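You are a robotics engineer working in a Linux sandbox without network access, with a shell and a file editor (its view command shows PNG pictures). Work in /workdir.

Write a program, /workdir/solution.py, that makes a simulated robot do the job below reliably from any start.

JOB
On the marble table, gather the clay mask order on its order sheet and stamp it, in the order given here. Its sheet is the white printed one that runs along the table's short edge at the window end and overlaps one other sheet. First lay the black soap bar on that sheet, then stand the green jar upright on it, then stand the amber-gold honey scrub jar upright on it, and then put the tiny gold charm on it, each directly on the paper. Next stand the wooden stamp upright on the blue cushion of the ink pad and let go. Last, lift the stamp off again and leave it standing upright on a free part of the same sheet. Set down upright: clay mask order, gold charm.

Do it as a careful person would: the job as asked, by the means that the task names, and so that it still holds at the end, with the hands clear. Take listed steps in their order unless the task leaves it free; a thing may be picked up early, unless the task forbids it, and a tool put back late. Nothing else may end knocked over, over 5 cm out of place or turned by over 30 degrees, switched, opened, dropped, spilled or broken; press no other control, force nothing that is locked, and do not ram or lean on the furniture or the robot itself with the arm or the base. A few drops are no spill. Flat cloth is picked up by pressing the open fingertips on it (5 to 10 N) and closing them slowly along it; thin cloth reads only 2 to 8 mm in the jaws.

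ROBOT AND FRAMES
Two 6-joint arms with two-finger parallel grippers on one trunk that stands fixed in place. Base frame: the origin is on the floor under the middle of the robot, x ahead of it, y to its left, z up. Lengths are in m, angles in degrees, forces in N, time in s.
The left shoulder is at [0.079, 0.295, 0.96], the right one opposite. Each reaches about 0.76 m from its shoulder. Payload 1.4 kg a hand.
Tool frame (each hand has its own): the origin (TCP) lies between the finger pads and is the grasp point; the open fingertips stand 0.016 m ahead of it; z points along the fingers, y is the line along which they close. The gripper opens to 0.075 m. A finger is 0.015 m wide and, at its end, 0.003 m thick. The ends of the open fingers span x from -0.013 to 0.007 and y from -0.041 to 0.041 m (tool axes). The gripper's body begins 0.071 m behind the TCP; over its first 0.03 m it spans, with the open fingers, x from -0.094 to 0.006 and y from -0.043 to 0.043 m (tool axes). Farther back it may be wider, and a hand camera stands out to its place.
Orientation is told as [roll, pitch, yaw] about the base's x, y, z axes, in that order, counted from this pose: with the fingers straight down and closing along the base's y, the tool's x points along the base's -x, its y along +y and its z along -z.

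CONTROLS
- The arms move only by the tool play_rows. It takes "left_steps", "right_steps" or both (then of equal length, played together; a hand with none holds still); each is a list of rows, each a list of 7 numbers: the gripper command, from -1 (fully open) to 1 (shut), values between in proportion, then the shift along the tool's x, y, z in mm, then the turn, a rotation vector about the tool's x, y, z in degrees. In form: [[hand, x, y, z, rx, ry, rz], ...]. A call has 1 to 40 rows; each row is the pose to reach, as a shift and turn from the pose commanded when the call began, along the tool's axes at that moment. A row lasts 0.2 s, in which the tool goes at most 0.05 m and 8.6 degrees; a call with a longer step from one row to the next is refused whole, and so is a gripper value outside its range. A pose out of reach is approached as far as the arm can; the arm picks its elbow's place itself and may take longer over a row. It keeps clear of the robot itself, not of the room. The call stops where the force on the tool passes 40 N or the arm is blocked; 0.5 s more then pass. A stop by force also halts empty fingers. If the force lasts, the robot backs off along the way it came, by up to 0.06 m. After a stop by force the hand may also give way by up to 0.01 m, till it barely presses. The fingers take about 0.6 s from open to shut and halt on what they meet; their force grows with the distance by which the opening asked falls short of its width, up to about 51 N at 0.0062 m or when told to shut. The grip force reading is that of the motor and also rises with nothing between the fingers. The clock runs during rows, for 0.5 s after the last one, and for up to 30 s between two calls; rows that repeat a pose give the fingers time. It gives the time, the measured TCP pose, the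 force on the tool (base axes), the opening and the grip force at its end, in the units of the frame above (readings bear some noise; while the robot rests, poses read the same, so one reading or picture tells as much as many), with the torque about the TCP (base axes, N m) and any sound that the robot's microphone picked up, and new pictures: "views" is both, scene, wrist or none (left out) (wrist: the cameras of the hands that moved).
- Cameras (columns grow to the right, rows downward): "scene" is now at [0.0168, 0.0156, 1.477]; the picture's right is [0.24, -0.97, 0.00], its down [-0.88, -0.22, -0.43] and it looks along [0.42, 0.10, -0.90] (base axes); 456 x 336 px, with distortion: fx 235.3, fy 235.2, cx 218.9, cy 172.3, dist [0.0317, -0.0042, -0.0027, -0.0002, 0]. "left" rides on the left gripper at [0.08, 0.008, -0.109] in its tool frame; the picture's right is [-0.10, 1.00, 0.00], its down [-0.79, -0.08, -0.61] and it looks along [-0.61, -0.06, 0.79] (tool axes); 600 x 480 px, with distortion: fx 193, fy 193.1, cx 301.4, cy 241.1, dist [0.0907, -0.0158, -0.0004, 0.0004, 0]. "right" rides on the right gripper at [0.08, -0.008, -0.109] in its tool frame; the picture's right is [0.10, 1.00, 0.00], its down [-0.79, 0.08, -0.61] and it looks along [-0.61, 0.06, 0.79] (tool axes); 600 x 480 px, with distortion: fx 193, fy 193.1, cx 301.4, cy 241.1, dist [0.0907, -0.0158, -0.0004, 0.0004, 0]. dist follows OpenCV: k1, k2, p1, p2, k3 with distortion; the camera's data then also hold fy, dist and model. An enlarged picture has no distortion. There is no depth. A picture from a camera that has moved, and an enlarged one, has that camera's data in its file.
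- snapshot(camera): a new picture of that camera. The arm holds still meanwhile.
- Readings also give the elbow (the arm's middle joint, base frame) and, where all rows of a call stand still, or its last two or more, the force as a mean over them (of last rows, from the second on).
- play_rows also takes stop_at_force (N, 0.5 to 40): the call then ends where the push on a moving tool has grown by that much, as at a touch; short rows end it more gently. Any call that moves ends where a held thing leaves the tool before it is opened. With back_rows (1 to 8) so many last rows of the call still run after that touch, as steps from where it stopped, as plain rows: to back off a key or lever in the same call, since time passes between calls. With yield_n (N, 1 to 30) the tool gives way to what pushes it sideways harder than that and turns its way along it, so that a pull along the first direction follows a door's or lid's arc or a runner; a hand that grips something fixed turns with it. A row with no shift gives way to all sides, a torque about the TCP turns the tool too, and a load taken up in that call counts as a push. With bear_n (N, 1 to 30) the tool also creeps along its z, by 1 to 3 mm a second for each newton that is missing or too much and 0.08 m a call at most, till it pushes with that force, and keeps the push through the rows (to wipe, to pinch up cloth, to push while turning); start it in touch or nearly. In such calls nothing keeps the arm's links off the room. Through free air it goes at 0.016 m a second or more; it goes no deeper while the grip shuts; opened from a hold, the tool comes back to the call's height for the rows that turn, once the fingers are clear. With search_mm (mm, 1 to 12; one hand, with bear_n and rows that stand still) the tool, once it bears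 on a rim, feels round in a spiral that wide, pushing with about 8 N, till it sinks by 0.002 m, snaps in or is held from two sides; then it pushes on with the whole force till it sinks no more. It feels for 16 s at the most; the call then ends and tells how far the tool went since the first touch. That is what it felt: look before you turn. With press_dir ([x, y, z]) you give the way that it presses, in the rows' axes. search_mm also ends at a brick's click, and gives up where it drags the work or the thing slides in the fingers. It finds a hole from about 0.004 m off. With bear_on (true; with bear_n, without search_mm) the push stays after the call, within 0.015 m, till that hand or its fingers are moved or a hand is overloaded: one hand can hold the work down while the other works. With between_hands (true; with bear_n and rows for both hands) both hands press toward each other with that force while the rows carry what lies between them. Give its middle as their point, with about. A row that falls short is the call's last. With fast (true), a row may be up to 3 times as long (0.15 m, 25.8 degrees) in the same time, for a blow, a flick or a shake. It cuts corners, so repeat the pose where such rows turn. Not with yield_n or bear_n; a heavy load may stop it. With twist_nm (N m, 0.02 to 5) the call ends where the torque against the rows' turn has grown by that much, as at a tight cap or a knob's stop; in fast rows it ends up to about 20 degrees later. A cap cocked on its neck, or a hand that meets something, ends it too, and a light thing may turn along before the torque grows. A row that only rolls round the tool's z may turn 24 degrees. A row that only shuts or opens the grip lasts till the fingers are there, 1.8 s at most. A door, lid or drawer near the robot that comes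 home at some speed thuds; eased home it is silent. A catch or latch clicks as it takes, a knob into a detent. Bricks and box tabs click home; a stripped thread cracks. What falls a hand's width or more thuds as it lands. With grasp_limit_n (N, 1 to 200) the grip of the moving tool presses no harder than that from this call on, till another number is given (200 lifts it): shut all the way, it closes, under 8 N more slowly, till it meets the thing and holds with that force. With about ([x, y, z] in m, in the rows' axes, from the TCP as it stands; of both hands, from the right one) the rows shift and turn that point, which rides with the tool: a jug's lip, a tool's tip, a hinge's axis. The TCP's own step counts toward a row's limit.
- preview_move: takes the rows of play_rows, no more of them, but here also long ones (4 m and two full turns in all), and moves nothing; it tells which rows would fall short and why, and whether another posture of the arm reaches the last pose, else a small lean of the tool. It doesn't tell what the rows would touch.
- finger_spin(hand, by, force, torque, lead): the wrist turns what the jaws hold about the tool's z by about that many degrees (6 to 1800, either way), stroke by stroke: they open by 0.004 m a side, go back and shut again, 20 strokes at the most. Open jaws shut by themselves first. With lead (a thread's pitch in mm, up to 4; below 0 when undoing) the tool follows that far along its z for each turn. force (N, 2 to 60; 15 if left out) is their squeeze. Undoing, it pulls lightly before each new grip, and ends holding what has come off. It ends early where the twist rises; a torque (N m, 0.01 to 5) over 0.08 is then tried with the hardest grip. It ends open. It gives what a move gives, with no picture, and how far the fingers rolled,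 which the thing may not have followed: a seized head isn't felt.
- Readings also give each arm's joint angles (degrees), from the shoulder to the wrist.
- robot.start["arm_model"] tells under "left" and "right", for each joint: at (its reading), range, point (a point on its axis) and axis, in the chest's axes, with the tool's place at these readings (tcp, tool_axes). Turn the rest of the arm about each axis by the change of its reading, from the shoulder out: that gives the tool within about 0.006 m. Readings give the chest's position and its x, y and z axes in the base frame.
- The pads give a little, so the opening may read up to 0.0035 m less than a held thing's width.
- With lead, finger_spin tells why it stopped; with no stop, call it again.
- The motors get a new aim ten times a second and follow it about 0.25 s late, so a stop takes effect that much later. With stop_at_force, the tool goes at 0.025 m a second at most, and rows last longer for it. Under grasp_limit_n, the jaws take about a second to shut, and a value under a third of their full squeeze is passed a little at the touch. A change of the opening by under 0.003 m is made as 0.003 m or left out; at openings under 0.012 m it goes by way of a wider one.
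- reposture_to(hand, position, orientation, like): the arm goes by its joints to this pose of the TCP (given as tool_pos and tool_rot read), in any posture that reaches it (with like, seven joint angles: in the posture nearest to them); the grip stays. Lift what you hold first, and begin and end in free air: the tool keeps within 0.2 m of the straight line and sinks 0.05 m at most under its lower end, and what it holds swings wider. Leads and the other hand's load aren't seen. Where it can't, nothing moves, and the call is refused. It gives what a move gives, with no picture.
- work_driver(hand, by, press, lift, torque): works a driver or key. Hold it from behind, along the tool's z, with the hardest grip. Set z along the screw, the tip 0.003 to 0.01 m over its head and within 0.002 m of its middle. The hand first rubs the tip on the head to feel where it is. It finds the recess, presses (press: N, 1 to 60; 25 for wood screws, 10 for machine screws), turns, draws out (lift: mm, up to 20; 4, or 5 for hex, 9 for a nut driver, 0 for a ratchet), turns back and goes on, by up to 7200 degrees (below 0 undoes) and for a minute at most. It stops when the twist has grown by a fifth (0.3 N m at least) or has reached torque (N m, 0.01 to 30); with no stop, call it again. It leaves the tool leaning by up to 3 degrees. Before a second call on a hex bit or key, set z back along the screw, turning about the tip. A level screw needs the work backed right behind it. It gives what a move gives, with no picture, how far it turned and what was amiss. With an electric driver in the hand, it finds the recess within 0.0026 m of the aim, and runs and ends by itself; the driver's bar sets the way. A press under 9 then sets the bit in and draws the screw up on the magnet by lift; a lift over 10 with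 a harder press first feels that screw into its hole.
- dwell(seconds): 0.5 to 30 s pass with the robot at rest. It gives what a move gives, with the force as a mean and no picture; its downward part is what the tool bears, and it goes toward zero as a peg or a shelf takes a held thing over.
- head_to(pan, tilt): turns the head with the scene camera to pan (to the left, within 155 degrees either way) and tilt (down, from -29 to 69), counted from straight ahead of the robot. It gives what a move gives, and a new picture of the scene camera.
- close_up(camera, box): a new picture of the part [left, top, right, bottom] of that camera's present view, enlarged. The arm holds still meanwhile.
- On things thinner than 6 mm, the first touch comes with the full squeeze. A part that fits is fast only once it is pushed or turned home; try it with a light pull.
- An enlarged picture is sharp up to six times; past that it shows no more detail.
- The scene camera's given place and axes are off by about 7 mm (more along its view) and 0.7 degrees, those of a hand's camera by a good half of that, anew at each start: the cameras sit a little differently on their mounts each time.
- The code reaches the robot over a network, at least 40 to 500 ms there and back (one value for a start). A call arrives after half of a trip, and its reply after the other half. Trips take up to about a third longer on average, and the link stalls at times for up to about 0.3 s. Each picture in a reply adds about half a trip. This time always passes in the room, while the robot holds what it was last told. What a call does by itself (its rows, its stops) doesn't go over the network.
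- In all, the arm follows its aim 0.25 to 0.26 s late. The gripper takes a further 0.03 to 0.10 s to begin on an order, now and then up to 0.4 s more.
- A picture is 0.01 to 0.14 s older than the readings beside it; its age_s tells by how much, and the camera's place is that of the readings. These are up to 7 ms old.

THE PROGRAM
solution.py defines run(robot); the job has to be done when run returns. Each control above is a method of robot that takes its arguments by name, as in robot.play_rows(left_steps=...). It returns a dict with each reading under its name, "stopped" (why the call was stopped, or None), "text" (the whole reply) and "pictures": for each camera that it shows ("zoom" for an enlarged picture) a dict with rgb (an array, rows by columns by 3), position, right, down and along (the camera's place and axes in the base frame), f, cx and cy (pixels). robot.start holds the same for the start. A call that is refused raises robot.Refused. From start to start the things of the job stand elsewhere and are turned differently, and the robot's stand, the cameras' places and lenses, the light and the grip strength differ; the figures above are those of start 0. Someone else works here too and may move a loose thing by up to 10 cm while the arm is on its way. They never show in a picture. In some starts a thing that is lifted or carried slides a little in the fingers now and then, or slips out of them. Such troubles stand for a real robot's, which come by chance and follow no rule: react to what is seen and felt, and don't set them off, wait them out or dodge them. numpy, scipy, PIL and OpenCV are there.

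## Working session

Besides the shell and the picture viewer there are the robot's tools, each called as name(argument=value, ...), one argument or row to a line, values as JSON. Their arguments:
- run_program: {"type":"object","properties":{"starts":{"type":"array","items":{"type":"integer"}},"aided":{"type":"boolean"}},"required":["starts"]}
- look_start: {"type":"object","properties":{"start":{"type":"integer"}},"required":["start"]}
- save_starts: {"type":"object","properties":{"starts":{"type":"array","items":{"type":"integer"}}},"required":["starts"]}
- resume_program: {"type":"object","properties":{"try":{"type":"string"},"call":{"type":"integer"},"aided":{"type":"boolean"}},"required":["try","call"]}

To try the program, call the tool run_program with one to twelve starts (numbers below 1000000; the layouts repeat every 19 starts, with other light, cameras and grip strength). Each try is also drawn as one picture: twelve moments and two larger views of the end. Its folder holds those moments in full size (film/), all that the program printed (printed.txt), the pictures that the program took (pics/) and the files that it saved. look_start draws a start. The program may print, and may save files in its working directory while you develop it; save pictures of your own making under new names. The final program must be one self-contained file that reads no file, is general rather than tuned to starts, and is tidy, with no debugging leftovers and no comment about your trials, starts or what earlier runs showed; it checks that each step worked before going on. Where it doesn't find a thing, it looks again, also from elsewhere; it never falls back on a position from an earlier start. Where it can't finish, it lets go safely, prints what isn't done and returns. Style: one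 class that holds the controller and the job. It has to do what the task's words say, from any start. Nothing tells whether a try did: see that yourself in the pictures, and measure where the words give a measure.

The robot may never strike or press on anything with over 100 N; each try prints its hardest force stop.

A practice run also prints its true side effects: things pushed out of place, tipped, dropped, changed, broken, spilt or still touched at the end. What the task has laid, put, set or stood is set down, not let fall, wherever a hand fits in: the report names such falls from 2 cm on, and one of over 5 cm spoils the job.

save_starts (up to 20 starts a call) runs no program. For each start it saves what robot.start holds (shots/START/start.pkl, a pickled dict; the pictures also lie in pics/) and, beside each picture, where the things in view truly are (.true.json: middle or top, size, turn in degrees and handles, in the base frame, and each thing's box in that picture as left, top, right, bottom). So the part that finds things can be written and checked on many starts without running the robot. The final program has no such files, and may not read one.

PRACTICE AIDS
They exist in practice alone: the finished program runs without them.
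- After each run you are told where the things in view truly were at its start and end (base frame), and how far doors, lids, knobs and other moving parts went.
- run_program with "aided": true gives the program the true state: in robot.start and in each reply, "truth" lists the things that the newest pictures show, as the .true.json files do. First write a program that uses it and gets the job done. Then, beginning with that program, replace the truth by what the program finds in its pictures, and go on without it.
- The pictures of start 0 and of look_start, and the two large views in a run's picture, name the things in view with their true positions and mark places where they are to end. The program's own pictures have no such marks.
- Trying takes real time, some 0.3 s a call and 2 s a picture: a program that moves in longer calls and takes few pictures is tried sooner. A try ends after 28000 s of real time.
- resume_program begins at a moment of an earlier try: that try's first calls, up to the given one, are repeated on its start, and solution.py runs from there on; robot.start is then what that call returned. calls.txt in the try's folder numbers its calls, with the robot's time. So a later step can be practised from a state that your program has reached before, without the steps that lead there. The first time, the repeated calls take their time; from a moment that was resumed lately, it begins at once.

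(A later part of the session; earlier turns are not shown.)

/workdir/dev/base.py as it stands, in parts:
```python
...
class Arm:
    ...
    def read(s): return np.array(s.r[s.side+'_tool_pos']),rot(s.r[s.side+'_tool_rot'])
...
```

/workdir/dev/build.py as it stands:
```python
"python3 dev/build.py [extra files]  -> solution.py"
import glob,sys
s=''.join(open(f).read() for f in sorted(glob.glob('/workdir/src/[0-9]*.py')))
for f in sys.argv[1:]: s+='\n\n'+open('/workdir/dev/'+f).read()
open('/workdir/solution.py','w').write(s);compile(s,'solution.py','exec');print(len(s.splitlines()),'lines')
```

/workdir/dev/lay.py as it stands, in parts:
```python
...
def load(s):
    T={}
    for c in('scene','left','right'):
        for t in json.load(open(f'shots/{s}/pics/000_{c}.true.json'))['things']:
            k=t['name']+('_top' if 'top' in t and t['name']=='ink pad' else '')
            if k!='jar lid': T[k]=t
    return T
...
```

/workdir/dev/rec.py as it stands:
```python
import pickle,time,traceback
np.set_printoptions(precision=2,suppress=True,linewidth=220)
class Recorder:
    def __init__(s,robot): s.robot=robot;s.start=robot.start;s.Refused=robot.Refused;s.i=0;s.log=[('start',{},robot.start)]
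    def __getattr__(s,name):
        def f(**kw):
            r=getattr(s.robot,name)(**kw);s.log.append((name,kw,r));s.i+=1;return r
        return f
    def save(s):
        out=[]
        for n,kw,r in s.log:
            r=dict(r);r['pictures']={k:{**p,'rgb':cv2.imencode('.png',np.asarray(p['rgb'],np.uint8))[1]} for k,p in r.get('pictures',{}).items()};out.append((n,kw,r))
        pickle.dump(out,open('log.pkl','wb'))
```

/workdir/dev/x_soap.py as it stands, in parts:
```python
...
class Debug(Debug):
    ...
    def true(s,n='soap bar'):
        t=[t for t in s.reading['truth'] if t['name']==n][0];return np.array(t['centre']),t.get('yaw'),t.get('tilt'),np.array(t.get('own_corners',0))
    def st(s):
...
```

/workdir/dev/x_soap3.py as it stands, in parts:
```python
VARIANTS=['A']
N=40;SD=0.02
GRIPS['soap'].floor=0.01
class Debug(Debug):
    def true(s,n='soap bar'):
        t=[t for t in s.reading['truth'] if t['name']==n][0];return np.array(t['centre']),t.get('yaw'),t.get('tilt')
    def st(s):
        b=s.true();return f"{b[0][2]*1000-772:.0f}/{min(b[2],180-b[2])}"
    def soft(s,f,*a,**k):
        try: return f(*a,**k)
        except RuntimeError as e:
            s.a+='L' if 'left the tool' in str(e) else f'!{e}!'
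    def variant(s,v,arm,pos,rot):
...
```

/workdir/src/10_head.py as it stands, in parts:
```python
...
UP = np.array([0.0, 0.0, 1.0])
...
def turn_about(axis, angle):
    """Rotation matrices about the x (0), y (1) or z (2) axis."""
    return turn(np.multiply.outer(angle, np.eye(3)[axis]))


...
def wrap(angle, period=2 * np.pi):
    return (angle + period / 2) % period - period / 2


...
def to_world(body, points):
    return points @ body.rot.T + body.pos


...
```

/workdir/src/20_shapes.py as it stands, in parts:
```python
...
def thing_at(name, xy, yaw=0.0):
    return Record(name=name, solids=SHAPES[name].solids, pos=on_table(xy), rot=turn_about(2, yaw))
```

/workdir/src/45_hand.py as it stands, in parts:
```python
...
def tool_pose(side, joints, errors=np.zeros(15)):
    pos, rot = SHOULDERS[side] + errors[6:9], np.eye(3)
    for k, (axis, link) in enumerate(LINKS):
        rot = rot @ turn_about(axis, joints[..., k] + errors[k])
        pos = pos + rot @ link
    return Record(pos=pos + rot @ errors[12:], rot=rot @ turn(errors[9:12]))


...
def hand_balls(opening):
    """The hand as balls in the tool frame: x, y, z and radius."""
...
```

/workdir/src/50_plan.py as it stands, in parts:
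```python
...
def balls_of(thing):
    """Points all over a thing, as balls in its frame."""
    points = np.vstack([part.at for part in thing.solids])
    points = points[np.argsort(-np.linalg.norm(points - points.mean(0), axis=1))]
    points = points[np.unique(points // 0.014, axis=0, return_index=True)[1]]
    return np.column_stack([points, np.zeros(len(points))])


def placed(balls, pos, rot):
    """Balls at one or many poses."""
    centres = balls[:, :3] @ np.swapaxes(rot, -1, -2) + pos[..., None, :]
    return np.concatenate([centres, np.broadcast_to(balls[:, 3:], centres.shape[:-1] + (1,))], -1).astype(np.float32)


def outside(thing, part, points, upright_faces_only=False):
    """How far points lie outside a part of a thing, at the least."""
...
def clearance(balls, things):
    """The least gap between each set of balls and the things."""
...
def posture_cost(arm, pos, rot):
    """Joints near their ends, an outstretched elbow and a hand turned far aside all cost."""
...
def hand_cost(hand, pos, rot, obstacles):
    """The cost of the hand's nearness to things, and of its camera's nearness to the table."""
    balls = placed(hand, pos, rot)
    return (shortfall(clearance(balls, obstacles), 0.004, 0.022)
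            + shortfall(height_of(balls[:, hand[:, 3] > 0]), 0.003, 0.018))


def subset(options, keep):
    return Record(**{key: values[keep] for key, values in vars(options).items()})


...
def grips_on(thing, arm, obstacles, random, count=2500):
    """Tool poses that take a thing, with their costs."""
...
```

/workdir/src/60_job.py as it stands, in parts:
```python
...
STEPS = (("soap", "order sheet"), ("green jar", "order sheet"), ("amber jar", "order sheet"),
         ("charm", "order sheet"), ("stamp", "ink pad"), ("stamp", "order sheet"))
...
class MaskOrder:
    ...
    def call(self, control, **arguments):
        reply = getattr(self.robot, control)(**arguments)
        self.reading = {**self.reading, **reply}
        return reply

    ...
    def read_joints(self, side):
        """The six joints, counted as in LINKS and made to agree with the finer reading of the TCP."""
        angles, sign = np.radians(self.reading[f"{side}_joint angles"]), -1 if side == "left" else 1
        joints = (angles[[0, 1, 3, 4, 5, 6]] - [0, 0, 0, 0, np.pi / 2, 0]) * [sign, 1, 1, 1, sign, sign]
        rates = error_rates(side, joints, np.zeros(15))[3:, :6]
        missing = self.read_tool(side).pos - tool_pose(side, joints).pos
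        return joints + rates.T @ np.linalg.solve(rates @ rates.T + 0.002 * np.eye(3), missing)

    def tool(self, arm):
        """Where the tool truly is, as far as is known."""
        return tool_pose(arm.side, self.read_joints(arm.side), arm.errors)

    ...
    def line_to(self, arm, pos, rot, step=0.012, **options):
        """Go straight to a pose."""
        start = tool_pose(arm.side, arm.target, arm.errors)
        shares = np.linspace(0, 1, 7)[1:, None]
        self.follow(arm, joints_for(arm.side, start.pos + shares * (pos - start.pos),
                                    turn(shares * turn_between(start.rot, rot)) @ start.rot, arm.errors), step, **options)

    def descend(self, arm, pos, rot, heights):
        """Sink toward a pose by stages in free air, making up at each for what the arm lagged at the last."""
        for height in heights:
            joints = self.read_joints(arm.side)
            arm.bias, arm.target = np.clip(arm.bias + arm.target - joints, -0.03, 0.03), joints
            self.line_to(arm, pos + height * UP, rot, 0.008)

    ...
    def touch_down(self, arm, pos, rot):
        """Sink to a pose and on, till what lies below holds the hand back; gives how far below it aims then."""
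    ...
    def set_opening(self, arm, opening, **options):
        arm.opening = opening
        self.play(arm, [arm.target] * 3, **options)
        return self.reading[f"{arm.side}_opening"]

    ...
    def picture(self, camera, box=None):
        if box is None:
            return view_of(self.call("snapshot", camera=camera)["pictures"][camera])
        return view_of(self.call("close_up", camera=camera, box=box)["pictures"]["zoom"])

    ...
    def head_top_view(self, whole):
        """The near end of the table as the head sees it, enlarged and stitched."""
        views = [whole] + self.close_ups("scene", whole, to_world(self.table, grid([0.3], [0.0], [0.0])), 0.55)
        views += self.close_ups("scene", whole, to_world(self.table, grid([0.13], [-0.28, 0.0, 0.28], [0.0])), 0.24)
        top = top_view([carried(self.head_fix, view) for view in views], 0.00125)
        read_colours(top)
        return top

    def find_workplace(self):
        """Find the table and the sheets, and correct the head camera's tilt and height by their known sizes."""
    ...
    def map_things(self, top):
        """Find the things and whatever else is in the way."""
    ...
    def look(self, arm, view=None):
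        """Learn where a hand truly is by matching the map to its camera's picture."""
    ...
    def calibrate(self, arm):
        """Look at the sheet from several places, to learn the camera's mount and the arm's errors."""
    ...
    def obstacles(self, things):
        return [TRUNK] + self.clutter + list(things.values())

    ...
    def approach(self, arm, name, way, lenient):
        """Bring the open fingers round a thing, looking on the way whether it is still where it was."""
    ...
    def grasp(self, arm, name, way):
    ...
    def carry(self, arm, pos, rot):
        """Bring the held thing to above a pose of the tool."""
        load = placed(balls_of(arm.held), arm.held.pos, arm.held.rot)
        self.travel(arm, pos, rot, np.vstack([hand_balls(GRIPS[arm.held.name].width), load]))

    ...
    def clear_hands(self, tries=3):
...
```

```bash
cd /workdir; for r in runs/02[1-6]_*; do echo "== $r"; cut -c1-900 $r/printed.txt | head -8; done; grep -A22 "def variant" runs/023_start28/solution.py | head -40
```

```text
== runs/021_start29
RuntimeError('the soap is not where it was')
air 7/1>1 4/1>0 0/0>0 0/0>0 0/0>0 0/0>0 6/1>77T180 9/180>0T180 9/178>1T180 1/179>0T180 7/179>1T180 0/180>1T180 4/178>5T180
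press 1/1>1 0/0>4 0/0>1 0/0>0 0/0>0 0/0>0 2/177>8T180 1/178>0T180 1/179>1T180 2/178>0T180 1/179>1T180 1/179>0T180
== runs/021_start32
RuntimeError('the soap is not where it was')
air 7/2>1 0/0>0 7/0>0 5/3>0
press 0/0>33 2/2>1 2/2>5 0/1>13
== runs/021_start33
RuntimeError('the right arm stopped: stopped in row 5 (right hand): the force on the tool passed its limit at 40 N (the readings are from after the stop); the commanded pose is now the measured one')
air 2/1>1 4/1>0 0/0>0 0/0>0
press 2/1>3 0/0>0 0/0>0
== runs/022_start29
RuntimeError('the soap is not where it was')
air 12/1>3 9/1>1 0/0>0 0/0>0 0/0>0 0/0>0 3/0>1 0/1>0
press 1/1>0 0/0>2 0/0>0 0/0>0 0/0>0 0/0>14 0/0>19
== runs/022_start37
RuntimeError('the soap is not where it was')
air 7/1>1 10/0>2 5/0>1 9/2>2 0/0>0 0/0>0
press 0/0>0 1/2>1 0/0>1 0/0>0 0/0>0 0/0>19
== runs/023_start22
press 3/1>0 8/1>1
near 0/0>0 0/0>1
air 3/0>0 3/1>75T136
marble 2/1>0
== runs/023_start28
the soap is not where it was
the soap is not where it was
press 1/1>0 2/2>0s2 4/1>4 1/1>0s7 1/0>0
near 1/1>0 1/1>0 1/1>0 2/1>0
air 3/1>58T180 4/1>4 5/0>0 5/0>0 5/0>4s6
marble 0/0>0 2/2>1 4/1>0 1/0>0
== runs/023_start29
press 1/1>0 1/1>1s8 1/0>0s7 1/1>1s2
near 2/1>0 1/1>0 1/0>0 2/0>55T90
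air 1/1>0s4 3/1>7 5/0>0
marble 2/1>0 0/0>0 5/2>1
== runs/023_start37
the soap is not where it was
the soap is not where it was
press 1/2>1 7/1>3s2
near 1/1>1 1/0>0 2/1>22T91
air 5/0>0
marble 0/0>0 0/0>0
== runs/024_start22
the soap is not where it was
the right arm stopped: row 1 steps farther than a row can; nothing moved
(25, 0.012) 2/2>0 5/7>1+5s22 1/3>120T90s2
(6, 0.012) 0/0>1 3/5>2+4s16
(1, 0.012) 2/3>0+4s21
(1, 0.02) 0/0>0 0/0>1s5
== runs/024_start28
(25, 0.012) 2/2>1 1/1>6+3 2/2>4T90
(6, 0.012) 0/0>0 2/1>0
(1, 0.012) 1/1>0 1/1>0
(1, 0.02) 0/0>0s3 0/0>6
== runs/024_start29
(25, 0.012) 0/0>3+8s9 1/1>9+6T90s4
(6, 0.012) 0/0>2+6s4
(1, 0.012) 0/0>0s6
(1, 0.02) 0/0>1+2s6 0/0>1+4s8
== runs/024_start37
the soap is not where it was
(25, 0.012) 
(6, 0.012) 2/2>1+8s25
(1, 0.012) 1/2>0s11
(1, 0.02) 2/3>22+5T90s15
== runs/025_start33
0 [0.5679, -0.0446, 0.7863] [1.91, 1.97, 2.17] [([0.57, -0.045, 0.774], 145.0, 3)] [(0.76, [0.57, 0.165, 0.76], [0.78, -0.045, 0.76])]
1 [0.5679, -0.0446, 0.7863] [1.55, 1.73, 2.27] [([0.57, -0.045, 0.774], 145.0, 3)] [(0.76, [0.57, 0.165, 0.76], [0.78, -0.045, 0.76])]
2 [0.5678, -0.0446, 0.7862] [1.9, 1.47, 2.24] [([0.57, -0.045, 0.774], 145.0, 3)] [(0.76, [0.57, 0.165, 0.76], [0.78, -0.045, 0.76])]
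3 [0.568, -0.0435, 0.7858] None [([0.57, -0.044, 0.774], 145.0, 3)] [(0.76, [0.57, 0.165, 0.76], [0.78, -0.045, 0.76])]
4 [0.568, -0.0435, 0.7858] [-1.87, -1.55, 2.93] [([0.57, -0.044, 0.774], 145.0, 3)] [(0.76, [0.57, 0.165, 0.76], [0.78, -0.045, 0.76])]
5 [0.568, -0.0435, 0.7858] [-2.19, -1.54, 3.0] [([0.57, -0.043, 0.774], 145.0, 3)] [(0.76, [0.57, 0.165, 0.76], [0.78, -0.045, 0.76])]
6 [0.5697, -0.043, 0.7856] None [([0.572, -0.043, 0.774], 145.0, 3)] [(0.76, [0.57, 0.164, 0.76], [0.781, -0.044, 0.76])]
7 [0.5698, -0.043, 0.7856] [-0.95, -0.79, 3.72] [([0.572, -0.043, 0.774], 145.0, 3)] [(0.76, [0.57, 0.164, 0.76], [0.781, -0.044, 0.76])]
== runs/026_start28
the right arm stopped: row 1 steps farther than a row can; nothing moved
the right arm stopped: stopped in row 2 (right hand): the force on the tool passed its limit at 40 N (the readings are from after the stop); the commanded pose is now the measured one
(0.02, 0.008) 11/1 11/1 0/0 f7 F2 0/0>1s2 | 11/0 9/1 1/1 f6 F3 1/1>0s3 | 1/1 1/1 0/0 f11 F5 0/1>0s5 | 0/1 0/1 0/0 f3 F9 0/0>1s8 | 10/1 9/1 0/0 f6 F3 0/0>0s3 | 15/0 13/0 0/0 f2 F4 0/0>0
(0.014, 0.014) 5/1 2/3 0/0 f7 F4 0/0>0s2 | 9/1 5/1 0/0 f13 F2 0/0>8s6 | 1/1 1/1 0/1 f9 F7 0/1>1+10s20 | 1/1 0/0 0/0 f6 F7 0/0>1s20 | 8/1 4/0 0/0 f5 F3 0/0>0 | 10/1 9/1 0/0 f4 F2 0/0>0s2
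(0.02, None) 4/1 3/1 0/0 f9 F1 0/0>0s4 | 1/0 1/0 0/0 f12 F5 1/1>0s9 | 7/1 4/1 0/0 f8 F4 0/0>0 | 7/1 5/1 0/0 f6 F4 0/0>0
== runs/026_start29
the right arm stopped: stopped in row 10 (right hand): the held thing left the tool; the commanded pose is now the measured one
(0.02, 0.008) 10/1 7/1 0/0 f2 F4 0/0>1+4s9 | 1/1 0/0 0/0 f5 F4 0/0>0s2 | 30/3 25/3 1/2 f4 F0 3/2>1 | 6/0 4/1 1/2 f3 F3 1/2>1+3s6 | 14/1 23/1 0/0 f4 F3 0/0>0
(0.014, 0.014) 14/1 11/1 0/0 f2 F2 0/0>0 | 17/1 14/2 1/1 f-0 F2 1/1>0 | 4/1 4/4 2/2 f8 F3 2/2>1+10s20 | 2/0 3/0 1/1 f1 F4 1/1>1 | 8/1 5/0 0/0 f4 F3 0/0>0+3s4 | 13/2 10/1 0/0 f4 F2 0/0>1s2
(0.02, None) 5/0 5/0 0/0 f10 F3 0/1>1s9 | 8/1 7/1 0/0 f8 F3 0/0>0s4 | 11/0 7/0 0/0 f3 F4 0/0>0 | 8/0 5/6 1/1 f4 F4 1/1>1s5 | 20/1 19/2 0/1 f1 F4 3/1>6T180 | 12/1 12/1 0/0 f4 F3 0/0>0
== runs/026_start37
the soap is not where it was
the right arm stopped: stopped in row 3 (right hand): the held thing left the tool; the commanded pose is now the measured one
the right arm stopped: stopped in row 3 (right hand): the held thing left the tool; the commanded pose is now the measured one
the soap is not where it was
(0.02, 0.008) 8/1 4/0 0/0 f6 F3 0/1>1+5s9 | 11/1 9/1 1/2 f8 F3 1/3>0+4s7 | 16/1 14/1 0/0 f4 F4 0/0>0 | 6/1 2/1 0/0 f5 F4 0/1>2s4
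(0.014, 0.014) 0/0 1/0 0/0 f3 F2 0/0>0s6 | 8/0 6/1 1/2 f2 F1 1/2>21+6 | 4/1 1/1 0/0 f4 F2 0/0>0+2s3 | 1/1 1/1 0/0 f2 F5 0/0>1s5 | 9/0 7/8 1/1 f4 F2 1/1>0
(0.02, None) 8/0 3/0 0/0 f8 F2 1/1>0s2 | 9/1 6/1 0/0 f6 F4 1/1>0s7 | 14/2 8/1 1/2 f4 F4 1/2>4s2 | 1/1 1/1 0/0 f3 F4 0/0>0s2 | 5/1 4/1 0/0 f1 F3 0/0>1s4
    def variant(s,v,arm,pos,rot):
        if v in('press','marble'):
            s.touch_down(arm,pos,rot);arm.target=s.read_joints(arm.side);s.set_opening(arm,0.0)
        else:
            s.descend(arm,pos,rot,[0.02,0.012])
            for _ in range(6):
                gap=s.true()[0][2]-0.772-(0.004 if v=='air' else 0.0015)
                if gap<0.0011: break
                s.line_to(arm,tool_pose(arm.side,arm.target,arm.errors).pos-UP*max(0.6*gap,0.001),rot,0.004)
    def work(s):
        s.clear_hands();s.map_things(s.find_workplace())
        s.calibrate(s.arms[1]);s.arms=s.arms[1:];arm=s.arms[0];rng=np.random.default_rng(int(s.things['soap'].pos[0]*1e6));out={v:[] for v in VARIANTS};home=None
        for n in range(CYCLES):
          v=VARIANTS[n%len(VARIANTS)]
          try:
            way=s.plan(STEPS[:1]);so=s.things['soap']
            home=home or Record(pos=way.grip_pos,rot=way.grip_rot)
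            s.approach(arm,'soap',way,False);s.grasp(arm,'soap',way)
            pos,rot=(home.pos-[0.005,0,0],home.rot) if v=='marble' else (way.pos+np.append(rng.uniform(-0.012,0.012,2),0),way.rot)
            pos=pos.copy();pos[2]=way.pos[2]
            if v=='marble':
                d=wrap(np.arctan2(rot[1,1],rot[0,1])-np.arctan2(way.rot[1,1],way.rot[0,1]));rot=turn_about(2,d)@way.rot
            s.carry(arm,pos,rot);s.look(arm);sheet=s.true('clay mask order sheet')[3]
```

```bash
cd /workdir; cat > /tmp/e2.py <<'EOF'
s=open('/workdir/dev/x_soap3.py').read()
i=s.index('    def variant');j=s.index('    def work')
s=s[:i]+'''    def variant(s,v,arm,pos,rot):
        depth=s.touch_down(arm,pos,rot);s.a=s.st();arm.held=None;W=arm.side+'_opening';z0=s.tool(arm).pos[2]
        q=s.read_joints(arm.side);gap=np.linalg.norm(tool_pose(arm.side,q).pos-tool_pose(arm.side,arm.target).pos)
        s.soft(s.set_opening,arm,0.0,grasp_limit_n=1)
        s.soft(s.set_opening,arm,s.reading[W]+v);s.a+=' '+s.st()
        s.call('dwell',seconds=4);s.a+=' '+s.st()+f"d{(z0-s.tool(arm).pos[2])*1000:.0f}N{s.reading[arm.side+'_grip_force']:.0f}";before=s.true()
        arm.target=s.read_joints(arm.side)
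        s.soft(s.set_opening,arm,s.reading[W]+0.008)
        t=s.tool(arm);arm.opening=0.075;s.line_to(arm,t.pos+0.012*UP,t.rot)
        return before
'''+s[j:]
s=s.replace("VARIANTS=['A']","VARIANTS=[-0.0002,0.0001]").replace("floor=0.01","floor=0.011").replace('N=40','N=30')
open('/workdir/dev/x_soap3.py','w').write(s)
EOF
python3 /tmp/e2.py; python3 dev/build.py rec.py dbg.py x_soap3.py
```

```text
1476 lines
```

run_program(
  starts=[29,28,32],
  aided=true,
)

```text
start 29: the program ran to its end; ended at 224 s after 112 calls; force stops 0; side effects: soap bar tipped; picture: runs/034_start29/film.png
truly, at the start (base frame, m): soap bar middle [0.676, -0.276, 0.772], turned -176.0 degrees; clay mask order sheet middle [0.563, 0.021, 0.76], its own corners [[0.536, 0.201, 0.76], [0.385, 0.055, 0.76], [0.591, -0.159, 0.76], [0.742, -0.013, 0.76]], 100% lying open; clay mask jar middle [0.46, -0.092, 0.784], turned -135.0 degrees; scrub jar middle [0.396, -0.028, 0.786], turned -135.0 degrees; rubber stamp middle [0.46, 0.199, 0.798], turned -129.0 degrees; ink pad top [0.268, 0.114, 0.774], turned -98.0 degrees; ink pad middle [0.304, 0.109, 0.768], turned -98.0 degrees; jar lid middle [0.396, -0.028, 0.809], turned -135.0 degrees; jar lid middle [0.46, -0.092, 0.805], turned -135.0 degrees; jar lid middle [0.456, 0.336, 0.807], turned -120.0 degrees; cream jar middle [0.456, 0.336, 0.785], turned -120.0 degrees
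truly, at the end (base frame, m): soap bar middle [0.469, 0.064, 0.788], turned 150.0 degrees; clay mask order sheet middle [0.563, 0.027, 0.76], its own corners [[0.532, 0.206, 0.76], [0.384, 0.058, 0.76], [0.594, -0.152, 0.76], [0.742, -0.004, 0.76]], 100% lying open; clay mask jar middle [0.46, -0.092, 0.784], turned -135.0 degrees; scrub jar middle [0.396, -0.028, 0.786], turned -135.0 degrees; rubber stamp middle [0.46, 0.199, 0.798], turned -129.0 degrees; ink pad top [0.268, 0.114, 0.774], turned -98.0 degrees; jar lid middle [0.396, -0.028, 0.809], turned -135.0 degrees; jar lid middle [0.46, -0.092, 0.805], turned -135.0 degrees; ink pad middle [0.304, 0.109, 0.768], turned -98.0 degrees; bath salts order sheet middle [0.714, 0.09, 0.76], its own corners [[0.679, -0.088, 0.76], [0.894, 0.116, 0.76], [0.749, 0.268, 0.76], [0.534, 0.064, 0.76]], 100% lying open; jar lid middle [0.456, 0.336, 0.807], turned -120.0 degrees; cream jar middle [0.456, 0.336, 0.785], turned -120.0 degrees; placemat middle [0.692, 0.329, 0.762], its own corners [[0.608, 0.551, 0.762], [0.544, 0.325, 0.762], [0.62, 0.102, 0.763], [0.817, 0.323, 0.762]], 100% lying open
-0.0002 2/3 2/2 2/2d1N48>1 | 1/1 0/0 0/0d2N1>0 | 3/3 2/2 2/2d1N48>1 | 1/1 0/0 3/2d2N3>12T90
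0.0001 2/3 0/0 0/0d5N3>0 | 1/1 0/0 0/0d4N4>4 | 1/2 5/6 3/6d6N5>0

start 28: the program ran to its end; ended at 643 s after 358 calls; force stops 0; side effects: soap bar tipped; picture: runs/034_start28/film.png
truly, at the start (base frame, m): soap bar middle [0.656, -0.205, 0.772], turned 170.0 degrees; clay mask order sheet middle [0.563, 0.092, 0.76], its own corners [[0.536, 0.271, 0.76], [0.385, 0.126, 0.76], [0.591, -0.088, 0.76], [0.742, 0.058, 0.76]], 100% lying open; clay mask jar middle [0.46, -0.021, 0.784], turned -135.0 degrees; scrub jar middle [0.396, 0.042, 0.786], turned -135.0 degrees; small gold charm middle [0.555, -0.09, 0.769], turned 61.0 degrees; rubber stamp middle [0.367, 0.306, 0.798], turned 80.0 degrees; ink pad top [0.319, 0.156, 0.774], turned 57.0 degrees; jar lid middle [0.396, 0.042, 0.809], turned -135.0 degrees; ink pad middle [0.289, 0.176, 0.768], turned 57.0 degrees; jar lid middle [0.46, -0.021, 0.805], turned -135.0 degrees; jar lid middle [0.456, 0.407, 0.807], turned -120.0 degrees; cream jar middle [0.456, 0.407, 0.785], turned -120.0 degrees
truly, at the end (base frame, m): soap bar middle [0.546, 0.14, 0.788], turned -177.0 degrees; clay mask order sheet middle [0.557, 0.094, 0.76], its own corners [[0.506, 0.268, 0.76], [0.375, 0.103, 0.76], [0.608, -0.081, 0.76], [0.739, 0.084, 0.76]], 100% lying open; clay mask jar middle [0.46, -0.021, 0.784], turned -135.0 degrees; scrub jar middle [0.396, 0.042, 0.786], turned -135.0 degrees; rubber stamp middle [0.367, 0.306, 0.798], turned 80.0 degrees; ink pad top [0.319, 0.156, 0.774], turned 57.0 degrees; jar lid middle [0.396, 0.042, 0.809], turned -135.0 degrees; jar lid middle [0.46, -0.021, 0.805], turned -135.0 degrees; ink pad middle [0.289, 0.176, 0.768], turned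 57.0 degrees; bath salts order sheet middle [0.715, 0.161, 0.76], its own corners [[0.681, -0.018, 0.76], [0.895, 0.189, 0.76], [0.749, 0.34, 0.76], [0.535, 0.134, 0.76]], 100% lying open; jar lid middle [0.456, 0.407, 0.807], turned -120.0 degrees; cream jar middle [0.456, 0.407, 0.785], turned -120.0 degrees; placemat middle [0.692, 0.399, 0.762], its own corners [[0.608, 0.622, 0.762], [0.544, 0.395, 0.762], [0.62, 0.173, 0.763], [0.817, 0.394, 0.762]], 100% lying open
-0.0002 1/1 0/0 0/0d1N1>0 | 2/2 1/1 1/1d1N56>0 | 1/1 1/1 1/1d1N55>0 | 4/4 2/2 2/2d1N56>0 | 1/1 1/1 1/1d0N57>0 | 1/2 0/0 0/0d1N0>0 | 1/2 2/3 2/3d2N56>0 | 3/3 1/1 1/1d2N56>0 | 2/3 0/0 0/0d1N4>0 | 1/1 1/1 1/1d1N55>15 | 1/2 0/0 1/0d1N2>0 | 1/2 1/1 1/1d1N55>64T90
0.0001 1/2 0/0 0/0d1N2>0 | 1/1 0/0 0/0d-1N0>0 | 3/3 1/0 0/0d2N4>1 | 1/1 1/2 1/2d0N10>1 | 2/2 0/0 0/0d0N56>1 | 2/3 0/0 0/0d-0N0>1 | 2/3 0/0 0/0d0N11>0 | 3/4 0/0 0/0d1N1>4 | 0/0 0/0 0/0d0N10>1 | 1/2 0/0 0/0d-2N10>0 | 1/1 1/1 1/1d-1N1>1

start 32: the program ran to its end; ended at 318 s after 152 calls; force stops 0; side effects: soap bar was dropped, not set down; soap bar was let fall 7 cm into its place; picture: runs/034_start32/film.png
truly, at the start (base frame, m): soap bar middle [0.638, -0.256, 0.772], turned -93.0 degrees; clay mask order sheet middle [0.563, 0.021, 0.76], its own corners [[0.536, 0.201, 0.76], [0.385, 0.055, 0.76], [0.591, -0.159, 0.76], [0.742, -0.013, 0.76]], 100% lying open; clay mask jar middle [0.46, -0.092, 0.784], turned -135.0 degrees; scrub jar middle [0.396, -0.028, 0.786], turned -135.0 degrees; small gold charm middle [0.542, -0.151, 0.769], turned 60.0 degrees; rubber stamp middle [0.432, 0.158, 0.798], turned -120.0 degrees; ink pad top [0.32, 0.086, 0.774], turned 50.0 degrees; ink pad middle [0.292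, 0.109, 0.768], turned 50.0 degrees; jar lid middle [0.396, -0.028, 0.809], turned -135.0 degrees; jar lid middle [0.456, 0.336, 0.807], turned -120.0 degrees; jar lid middle [0.46, -0.092, 0.805], turned -135.0 degrees; cream jar middle [0.456, 0.336, 0.785], turned -120.0 degrees
truly, at the end (base frame, m): soap bar middle [0.717, 0.009, 0.772], turned 89.0 degrees; clay mask order sheet middle [0.544, 0.017, 0.76], its own corners [[0.543, 0.199, 0.76], [0.372, 0.077, 0.76], [0.545, -0.165, 0.765], [0.716, -0.043, 0.76]], 100% lying open; clay mask jar middle [0.46, -0.092, 0.784], turned -135.0 degrees; scrub jar middle [0.396, -0.028, 0.786], turned -135.0 degrees; small gold charm middle [0.531, -0.15, 0.769], turned 54.0 degrees; rubber stamp middle [0.432, 0.158, 0.798], turned -120.0 degrees; ink pad top [0.32, 0.086, 0.774], turned 50.0 degrees; jar lid middle [0.456, 0.336, 0.807], turned -120.0 degrees; cream jar middle [0.456, 0.336, 0.785], turned -120.0 degrees
AttributeError("'NoneType' object has no attribute 'grip_pos'") 1/1 0/0 4/5d4N52
AttributeError("'NoneType' object has no attribute 'grip_pos'") 1/1 0/0 4/5d4N52
AttributeError("'NoneType' object has no attribute 'grip_pos'") 1/1 0/0 4/5d4N52
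AttributeError("'NoneType' object has no attribute 'grip_pos'") 1/1 0/0 4/5d4N52
-0.0002 1/1 1/1 1/1d0N50>0 | 1/2 0/0 0/0d1N49>1 | 1/2 1/3 1/3d-0N50>0 | 2/3 0/0 0/0d3N10>1
0.0001 1/2 0/0 0/0d0N49>0 | 3/4 0/0 0/0d5N2>0 | 2/2 1/1 0/1d2N2>0 | 1/1 0/0 4/5d4N52>155
```

```bash
cd /workdir; cat > dev/x_drop.py <<'EOF'
N=45
class Debug(Debug):
    def T(s,n='soap bar'): return [t for t in s.reading['truth'] if t['name']==n][0]
    def work(s):
        s.clear_hands();s.map_things(s.find_workplace())
        s.calibrate(s.arms[1]);s.arms=s.arms[1:];arm=s.arms[0];rng=np.random.default_rng(int(s.table.pos[0]*1e7));n=0;out=[];fails=0;home=s.things['soap'].pos.copy()
        shift=(s.things['soap'].pos-s.T()['centre'])*[1,1,0];sheet=None
        while n<N and fails<3:
          try:
            s.things.pop('soap',None);t=s.T();so=thing_at('soap',t['centre']+shift,np.radians(t['yaw']));obs=s.obstacles(s.things);s.things['soap']=so
            g=grips_on(so,arm,obs,s.random,1500)
            if not len(g.cost): break
            g=subset(g,g.cost.argmin());marble=rng.random()<0.12
            for _ in range(500):
                place=home+rng.normal(0,0.01,3)*[1,1,0] if marble else to_world(s.sheets[0],np.array([rng.uniform(-0.08,0.07),rng.uniform(-0.125,0.125),0.0003]))
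                d=rng.uniform(-1,1);rot=turn_about(2,d)@g.rot;pos=place+turn_about(2,d)@(g.pos-so.pos);b=placed(balls_of(so),place,turn_about(2,g.yaw+d))
                if posture_cost(arm,pos[None],rot[None])[0]+hand_cost(hand_balls(0.075),pos[None],rot[None],obs)[0]<8 and clearance(b[None],obs)[0]>0.015 and outside(s.sheets[1],s.sheets[1].solids[0],b[:,:3],True).min()>0: break
            else: fails+=1;continue
            way=Record(grip_pos=g.pos,grip_rot=g.rot,yaw=g.yaw+d,rot=rot)
            s.approach(arm,'soap',way,True);s.grasp(arm,'soap',way);s.carry(arm,pos,rot);s.look(arm);held=arm.held
            for k in range(6):
                s.descend(arm,pos,rot,[0.014])
                for _ in range(4):
                    gap=s.T()['centre'][2]-0.772
                    if gap<0.0065: break
                    s.line_to(arm,tool_pose(arm.side,arm.target,arm.errors).pos-UP*max(0.7*(gap-0.004),0.002),rot,0.004)
                a=s.T();tool=s.tool(arm);arm.held=None;s.set_opening(arm,0.075);b=s.T();n+=1
                try: sheet=s.T('clay mask order sheet')['own_corners']
                except IndexError: pass
                dist=np.linalg.norm(np.subtract(a['centre'],b['centre'])[:2])
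                out.append(dict(a=a,b=b,sheet=sheet,marble=marble,k=k,lean=np.degrees(np.arccos(-rot[2,2])),text=s.reading['text']))
                if dist>0.008 or abs(a['tilt']-b['tilt'])>15 or abs(wrap(a['yaw']-b['yaw'],360))>10 or k==5: break
                p=np.append(tool.pos[:2]+np.subtract(b['centre'],a['centre'])[:2],pos[2]);s.descend(arm,p,rot,[0.001]);s.set_opening(arm,0.0,grasp_limit_n=25);arm.held=held
                s.line_to(arm,p+0.022*UP,rot)
            if 8<b['tilt']<172: break
            s.things['soap']=thing_at('soap',b['centre']+shift,np.radians(b['yaw']))
            t=s.tool(arm);s.line_to(arm,t.pos+0.07*UP,t.rot)
            if sheet: 
                s.clear_hands();s.map_things(s.head_top_view(s.picture('scene')));s.call('dwell',seconds=0.5)
          except Exception as e:
            print(repr(e)[:60]);fails+=1;s.clear_hands()
        pickle.dump(out,open('drops.pkl','wb'));print(n)
        s.done=list(STEPS)
def run(robot):
    J=Debug(Recorder(robot));J.run()
EOF
python3 dev/build.py rec.py dbg.py x_drop.py
cat > dev/drops.py <<'EOF'
import pickle,glob,sys,numpy as np
for f in sorted(sum([glob.glob(f'/workdir/runs/{p}*/drops.pkl') for p in sys.argv[1:]],[])):
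    print(f.split('/')[3],end='')
    for r in pickle.load(open(f,'rb')):
        a,b=r['a'],r['b'];c=np.array(r['sheet']);u=c[3]-c[2];v=c[1]-c[2];u/=np.linalg.norm(u);v/=np.linalg.norm(v);p=np.array(a['centre'])-c[2]
        yaw=(a['yaw']-np.degrees(np.arctan2(u[1],u[0])))%180;d=np.linalg.norm(np.subtract(a['centre'],b['centre'])[:2])*1000
        if r['k']==0: print('\n   ','M' if r['marble'] else 'P',f"u{p@u*1000:.0f} v{p@v*1000:.0f} yaw{yaw:.0f} lean{r['lean']:.0f} {'inv' if a['tilt']>90 else ''}:",end=' ')
        print(f"{a['centre'][2]*1000-772:.0f}/{min(a['tilt'],180-a['tilt'])}>{d:.0f}"+(f"T{b['tilt']}" if abs(a['tilt']-b['tilt'])>15 else ''),end=' ')
    print()
EOF
```

```text
1473 lines
```

run_program(
  starts=[29,37,28,32,30,26],
  aided=true,
)

```text
start 29: the program ran to its end; ended at 156 s after 81 calls; force stops 0; side effects: soap bar tipped; soap bar is still touched; picture: runs/035_start29/film.png
truly, at the start (base frame, m): soap bar middle [0.676, -0.276, 0.772], turned -176.0 degrees; clay mask order sheet middle [0.563, 0.021, 0.76], its own corners [[0.536, 0.201, 0.76], [0.385, 0.055, 0.76], [0.591, -0.159, 0.76], [0.742, -0.013, 0.76]], 100% lying open; clay mask jar middle [0.46, -0.092, 0.784], turned -135.0 degrees; scrub jar middle [0.396, -0.028, 0.786], turned -135.0 degrees; rubber stamp middle [0.46, 0.199, 0.798], turned -129.0 degrees; ink pad top [0.268, 0.114, 0.774], turned -98.0 degrees; ink pad middle [0.304, 0.109, 0.768], turned -98.0 degrees; jar lid middle [0.396, -0.028, 0.809], turned -135.0 degrees; jar lid middle [0.46, -0.092, 0.805], turned -135.0 degrees; jar lid middle [0.456, 0.336, 0.807], turned -120.0 degrees; cream jar middle [0.456, 0.336, 0.785], turned -120.0 degrees
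truly, at the end (base frame, m): soap bar middle [0.542, -0.012, 0.802], turned -42.0 degrees; clay mask order sheet middle [0.562, 0.023, 0.76], its own corners [[0.538, 0.203, 0.76], [0.384, 0.06, 0.76], [0.586, -0.158, 0.76], [0.74, -0.015, 0.76]], 100% lying open; clay mask jar middle [0.46, -0.092, 0.784], turned -135.0 degrees; scrub jar middle [0.396, -0.028, 0.786], turned -135.0 degrees; small gold charm middle [0.571, -0.224, 0.769], turned -38.0 degrees; rubber stamp middle [0.46, 0.199, 0.798], turned -129.0 degrees; ink pad top [0.268, 0.114, 0.774], turned -98.0 degrees; jar lid middle [0.46, -0.092, 0.805], turned -135.0 degrees; jar lid middle [0.396, -0.028, 0.809], turned -135.0 degrees; bath salts order sheet middle [0.715, 0.09, 0.76], its own corners [[0.68, -0.089, 0.76], [0.894, 0.117, 0.76], [0.749, 0.268, 0.76], [0.535, 0.062, 0.76]], 100% lying open; ink pad middle [0.304, 0.109, 0.768], turned -98.0 degrees; jar lid middle [0.456, 0.336, 0.807], turned -120.0 degrees; cream jar middle [0.456, 0.336, 0.785], turned -120.0 degrees; placemat middle [0.692, 0.329, 0.762], its own corners [[0.608, 0.551, 0.762], [0.544, 0.325, 0.762], [0.62, 0.102, 0.763], [0.817, 0.323, 0.762]], 100% lying open; packed mailer middle [0.855, -0.196, 0.782], turned -135.0 degrees
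7

start 37: the program ran to its end; ended at 35 s after 14 calls; force stops 0; side effects: none; picture: runs/035_start37/film.png
truly, at the start (base frame, m): soap bar middle [0.528, -0.204, 0.772], turned -104.0 degrees; clay mask order sheet middle [0.663, 0.016, 0.76], its own corners [[0.771, 0.163, 0.76], [0.561, 0.167, 0.76], [0.555, -0.13, 0.76], [0.765, -0.134, 0.76]], 100% lying open; clay mask jar middle [0.51, 0.01, 0.784], turned 180.0 degrees; scrub jar middle [0.51, 0.1, 0.786], turned 180.0 degrees; small gold charm middle [0.546, -0.103, 0.769], turned -133.0 degrees; rubber stamp middle [0.661, 0.315, 0.798], turned 21.0 degrees; ink pad top [0.5, 0.292, 0.774], turned -89.0 degrees; jar lid middle [0.51, 0.1, 0.809], turned 180.0 degrees; ink pad middle [0.536, 0.293, 0.768], turned -89.0 degrees; jar lid middle [0.51, 0.01, 0.805], turned 180.0 degrees
truly, at the end (base frame, m): soap bar middle [0.528, -0.204, 0.772], turned -104.0 degrees; clay mask order sheet middle [0.663, 0.016, 0.76], its own corners [[0.771, 0.163, 0.76], [0.561, 0.167, 0.76], [0.555, -0.13, 0.76], [0.765, -0.134, 0.76]], 100% lying open; clay mask jar middle [0.51, 0.01, 0.784], turned 180.0 degrees; scrub jar middle [0.51, 0.1, 0.786], turned 180.0 degrees; small gold charm middle [0.546, -0.103, 0.769], turned -133.0 degrees; rubber stamp middle [0.661, 0.315, 0.798], turned 21.0 degrees; ink pad top [0.5, 0.292, 0.774], turned -89.0 degrees; ink pad middle [0.536, 0.293, 0.768], turned -89.0 degrees
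0

start 28: the program ran to its end; ended at 558 s after 330 calls; force stops 0; side effects: soap bar tipped; picture: runs/035_start28/film.png
truly, at the start (base frame, m): soap bar middle [0.656, -0.205, 0.772], turned 170.0 degrees; clay mask order sheet middle [0.563, 0.092, 0.76], its own corners [[0.536, 0.271, 0.76], [0.385, 0.126, 0.76], [0.591, -0.088, 0.76], [0.742, 0.058, 0.76]], 100% lying open; clay mask jar middle [0.46, -0.021, 0.784], turned -135.0 degrees; scrub jar middle [0.396, 0.042, 0.786], turned -135.0 degrees; small gold charm middle [0.555, -0.09, 0.769], turned 61.0 degrees; rubber stamp middle [0.367, 0.306, 0.798], turned 80.0 degrees; ink pad top [0.319, 0.156, 0.774], turned 57.0 degrees; jar lid middle [0.396, 0.042, 0.809], turned -135.0 degrees; ink pad middle [0.289, 0.176, 0.768], turned 57.0 degrees; jar lid middle [0.46, -0.021, 0.805], turned -135.0 degrees; jar lid middle [0.456, 0.407, 0.807], turned -120.0 degrees; cream jar middle [0.456, 0.407, 0.785], turned -120.0 degrees
truly, at the end (base frame, m): soap bar middle [0.453, 0.136, 0.788], turned -98.0 degrees; clay mask order sheet middle [0.572, 0.081, 0.76], its own corners [[0.55, 0.261, 0.76], [0.394, 0.12, 0.76], [0.594, -0.1, 0.76], [0.75, 0.041, 0.76]], 100% lying open; clay mask jar middle [0.46, -0.021, 0.784], turned -135.0 degrees; scrub jar middle [0.396, 0.042, 0.786], turned -135.0 degrees; rubber stamp middle [0.367, 0.306, 0.798], turned 80.0 degrees; ink pad top [0.319, 0.156, 0.774], turned 57.0 degrees; jar lid middle [0.396, 0.042, 0.809], turned -135.0 degrees; ink pad middle [0.289, 0.176, 0.768], turned 57.0 degrees; jar lid middle [0.46, -0.021, 0.805], turned -135.0 degrees; bath salts order sheet middle [0.715, 0.16, 0.76], its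 own corners [[0.682, -0.019, 0.76], [0.895, 0.189, 0.76], [0.748, 0.339, 0.76], [0.536, 0.131, 0.76]], 100% lying open; cream jar middle [0.456, 0.407, 0.785], turned -120.0 degrees; jar lid middle [0.456, 0.407, 0.807], turned -120.0 degrees; placemat middle [0.692, 0.399, 0.762], its own corners [[0.608, 0.622, 0.762], [0.544, 0.395, 0.762], [0.62, 0.173, 0.763], [0.817, 0.394, 0.762]], 100% lying open
32

start 32: the program ran to its end; ended at 1053 s after 483 calls; force stops 0; side effects: soap bar tipped; soap bar was let fall 3 cm into its place; picture: runs/035_start32/film.png
truly, at the start (base frame, m): soap bar middle [0.638, -0.256, 0.772], turned -93.0 degrees; clay mask order sheet middle [0.563, 0.021, 0.76], its own corners [[0.536, 0.201, 0.76], [0.385, 0.055, 0.76], [0.591, -0.159, 0.76], [0.742, -0.013, 0.76]], 100% lying open; clay mask jar middle [0.46, -0.092, 0.784], turned -135.0 degrees; scrub jar middle [0.396, -0.028, 0.786], turned -135.0 degrees; small gold charm middle [0.542, -0.151, 0.769], turned 60.0 degrees; rubber stamp middle [0.432, 0.158, 0.798], turned -120.0 degrees; ink pad top [0.32, 0.086, 0.774], turned 50.0 degrees; ink pad middle [0.292, 0.109, 0.768], turned 50.0 degrees; jar lid middle [0.396, -0.028, 0.809], turned -135.0 degrees; jar lid middle [0.456, 0.336, 0.807], turned -120.0 degrees; jar lid middle [0.46, -0.092, 0.805], turned -135.0 degrees; cream jar middle [0.456, 0.336, 0.785], turned -120.0 degrees
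truly, at the end (base frame, m): soap bar middle [0.5, 0.079, 0.772], turned -151.0 degrees; clay mask order sheet middle [0.577, 0.023, 0.76], its own corners [[0.554, 0.204, 0.76], [0.4, 0.062, 0.76], [0.6, -0.157, 0.76], [0.755, -0.015, 0.76]], 100% lying open; clay mask jar middle [0.452, -0.094, 0.784], turned -138.0 degrees; scrub jar middle [0.396, -0.028, 0.786], turned -135.0 degrees; small gold charm middle [0.542, -0.151, 0.769], turned 60.0 degrees; rubber stamp middle [0.432, 0.158, 0.798], turned -120.0 degrees; ink pad top [0.32, 0.086, 0.774], turned 50.0 degrees; jar lid middle [0.456, 0.336, 0.807], turned -120.0 degrees; cream jar middle [0.456, 0.336, 0.785], turned -120.0 degrees
RuntimeError('the right arm stopped: stopped in row 4 (right
45

start 30: the program ran to its end; ended at 87 s after 39 calls; force stops 0; side effects: soap bar tipped; picture: runs/035_start30/film.png
truly, at the start (base frame, m): soap bar middle [0.536, -0.241, 0.772], turned 91.0 degrees; clay mask order sheet middle [0.663, 0.016, 0.76], its own corners [[0.771, 0.163, 0.76], [0.561, 0.167, 0.76], [0.555, -0.13, 0.76], [0.765, -0.134, 0.76]], 100% lying open; clay mask jar middle [0.51, 0.01, 0.784], turned 180.0 degrees; scrub jar middle [0.51, 0.1, 0.786], turned 180.0 degrees; small gold charm middle [0.538, -0.113, 0.769], turned 99.0 degrees; rubber stamp middle [0.661, 0.266, 0.798], turned -63.0 degrees; ink pad top [0.502, 0.305, 0.774], turned -76.0 degrees; jar lid middle [0.51, 0.1, 0.809], turned 180.0 degrees; jar lid middle [0.51, 0.01, 0.805], turned 180.0 degrees; ink pad middle [0.537, 0.314, 0.768], turned -76.0 degrees
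truly, at the end (base frame, m): soap bar middle [0.564, -0.068, 0.788], turned 40.0 degrees; clay mask order sheet middle [0.664, 0.015, 0.76], its own corners [[0.77, 0.163, 0.76], [0.56, 0.164, 0.76], [0.559, -0.133, 0.76], [0.769, -0.134, 0.76]], 100% lying open; clay mask jar middle [0.51, 0.01, 0.784], turned 180.0 degrees; scrub jar middle [0.51, 0.1, 0.786], turned 180.0 degrees; small gold charm middle [0.538, -0.113, 0.769], turned 99.0 degrees; rubber stamp middle [0.661, 0.266, 0.798], turned -63.0 degrees; ink pad top [0.502, 0.305, 0.774], turned -76.0 degrees; jar lid middle [0.51, 0.01, 0.805], turned 180.0 degrees; jar lid middle [0.51, 0.1, 0.809], turned 180.0 degrees; bath salts order sheet middle [0.819, -0.042, 0.76], its own corners [[0.668, -0.145, 0.76], [0.965, -0.15, 0.76], [0.969, 0.06, 0.76], [0.672, 0.065, 0.76]], 100% lying open; packed mailer middle [0.716, -0.344, 0.782], turned 180.0 degrees; ink pad middle [0.537, 0.314, 0.768], turned -76.0 degrees; placemat middle [0.971, 0.143, 0.762], its own corners [[1.07, 0.359, 0.762], [0.864, 0.245, 0.762], [0.76, 0.034, 0.763], [1.056, 0.05, 0.762]], 100% lying open
3

start 26: the program ran to its end; ended at 32 s after 14 calls; force stops 0; side effects: none; picture: runs/035_start26/film.png
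truly, at the start (base frame, m): soap bar middle [0.506, -0.24, 0.772], turned -39.0 degrees; clay mask order sheet middle [0.663, 0.016, 0.76], its own corners [[0.771, 0.163, 0.76], [0.561, 0.167, 0.76], [0.555, -0.13, 0.76], [0.765, -0.134, 0.76]], 100% lying open; clay mask jar middle [0.51, 0.01, 0.784], turned 180.0 degrees; scrub jar middle [0.51, 0.1, 0.786], turned 180.0 degrees; small gold charm middle [0.514, -0.124, 0.769], turned 69.0 degrees; rubber stamp middle [0.663, 0.288, 0.798], turned -142.0 degrees; ink pad top [0.519, 0.244, 0.774], turned -10.0 degrees; jar lid middle [0.51, 0.1, 0.809], turned -180.0 degrees; jar lid middle [0.51, 0.01, 0.805], turned 180.0 degrees; ink pad middle [0.525, 0.28, 0.768], turned -10.0 degrees
truly, at the end (base frame, m): soap bar middle [0.506, -0.24, 0.772], turned -39.0 degrees; clay mask order sheet middle [0.663, 0.016, 0.76], its own corners [[0.771, 0.163, 0.76], [0.561, 0.167, 0.76], [0.555, -0.13, 0.76], [0.765, -0.134, 0.76]], 100% lying open; clay mask jar middle [0.51, 0.01, 0.784], turned 180.0 degrees; scrub jar middle [0.51, 0.1, 0.786], turned 180.0 degrees; small gold charm middle [0.514, -0.124, 0.769], turned 69.0 degrees; rubber stamp middle [0.663, 0.288, 0.798], turned -142.0 degrees; ink pad top [0.519, 0.244, 0.774], turned -10.0 degrees
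0
```

```bash
cd /workdir; python3 dev/drops.py 035
```

```text
035_start26
035_start28
    P u38 v120 yaw178 lean36 : 4/0>0 5/2>7 1/2>1 4/2>0 4/1>16 
    P u45 v62 yaw7 lean27 : 0/0>1 1/1>1 0/0>0 1/0>0 1/1>5 2/1>0 
    P u50 v69 yaw2 lean41 : 2/2>0 2/2>1 5/1>0 6/1>0 3/1>0 4/2>2 
    P u55 v241 yaw32 lean33 : 6/0>5 6/1>10 
    P u59 v204 yaw12 lean28 : 2/1>0 0/0>14 
    P u45 v129 yaw166 lean27 : 2/0>0 1/1>1 4/1>0 5/1>4 2/2>2 6/1>1 
    P u62 v135 yaw172 lean28 : 6/1>0 6/3>13 
    P u54 v272 yaw45 lean27 : 5/2>1 1/1>0 4/1>8T90 
035_start29
    P u65 v193 yaw124 lean36 : 5/0>1 4/1>3 6/1>1 6/2>1 5/2>6 3/1>0 
    P u63 v145 yaw120 lean27 : 6/1>9T115 
035_start30
    P u27 v51 yaw35 lean23 : 6/1>0 1/1>0 1/2>21T90 
035_start32
    P u70 v58 yaw11 lean39 : 6/2>5 0/0>0 0/0>0 0/0>0 0/0>11 
    P u92 v247 yaw54 lean45 : 6/4>3 2/2>0 6/1>17 
    P u70 v199 yaw50 lean34 : 1/2>0 3/3>11 
    P u62 v36 yaw0 lean31 : 1/1>2 3/1>1 2/1>12T180 
    P u26 v103 yaw171 lean34 inv: 6/0>1 6/1>0 5/1>1 5/1>0 5/1>1 6/1>1 
    P u53 v249 yaw153 lean23 inv: 6/4>1 5/0>0 5/1>19 
    P u25 v58 yaw122 lean20 inv: 6/0>0 4/1>0 4/1>6 
    P u27 v104 yaw136 lean27 inv: 5/0>0 5/1>5 6/1>14 
    P u36 v183 yaw96 lean16 inv: 4/0>0 0/0>1 2/2>1 1/1>0 
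    M u-57 v-74 yaw103 lean40 inv: 6/0>1 0/0>0 0/0>0 0/0>0 0/0>0 0/0>0 
    P u48 v223 yaw119 lean40 inv: 6/0>1 6/1>0 6/0>0 6/1>15 
    P u60 v248 yaw167 lean20 inv: 6/0>0 6/1>1 3/1>35 
035_start37
```

```bash
cd /workdir; cat > /tmp/e2.py <<'EOF'
s=open('/workdir/dev/x_soap3.py').read()
i=s.index('    def variant');j=s.index('    def work')
s=s[:i]+'''    def variant(s,v,arm,pos,rot):
        depth=s.touch_down(arm,pos,rot);s.a=s.st();arm.held=None;W=arm.side+'_opening';z0=s.tool(arm).pos[2]
        s.soft(s.set_opening,arm,0.0,grasp_limit_n=1);s.a+=' '+s.st()
        s.soft(s.press,arm,pos,rot,depth+v);s.a+=' '+s.st()
        s.call('dwell',seconds=3);s.a+=' '+s.st()+f"d{(z0-s.tool(arm).pos[2])*1000:.0f}";before=s.true()
        arm.target=s.read_joints(arm.side)
        s.soft(s.set_opening,arm,s.reading[W]+0.008);s.a+=f",{(z0-s.tool(arm).pos[2])*1000:.0f}"
        t=s.tool(arm);arm.opening=0.075;s.line_to(arm,t.pos+0.012*UP,t.rot)
        return before
'''+s[j:]
s=s.replace("VARIANTS=[-0.0002,0.0001]","VARIANTS=[0.004,0.012]").replace("floor=0.011","floor=0.012").replace('SD=0.02','SD=0.012')
open('/workdir/dev/x_soap3.py','w').write(s)
EOF
python3 /tmp/e2.py; python3 dev/build.py rec.py dbg.py x_soap3.py
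```

```text
1475 lines
```

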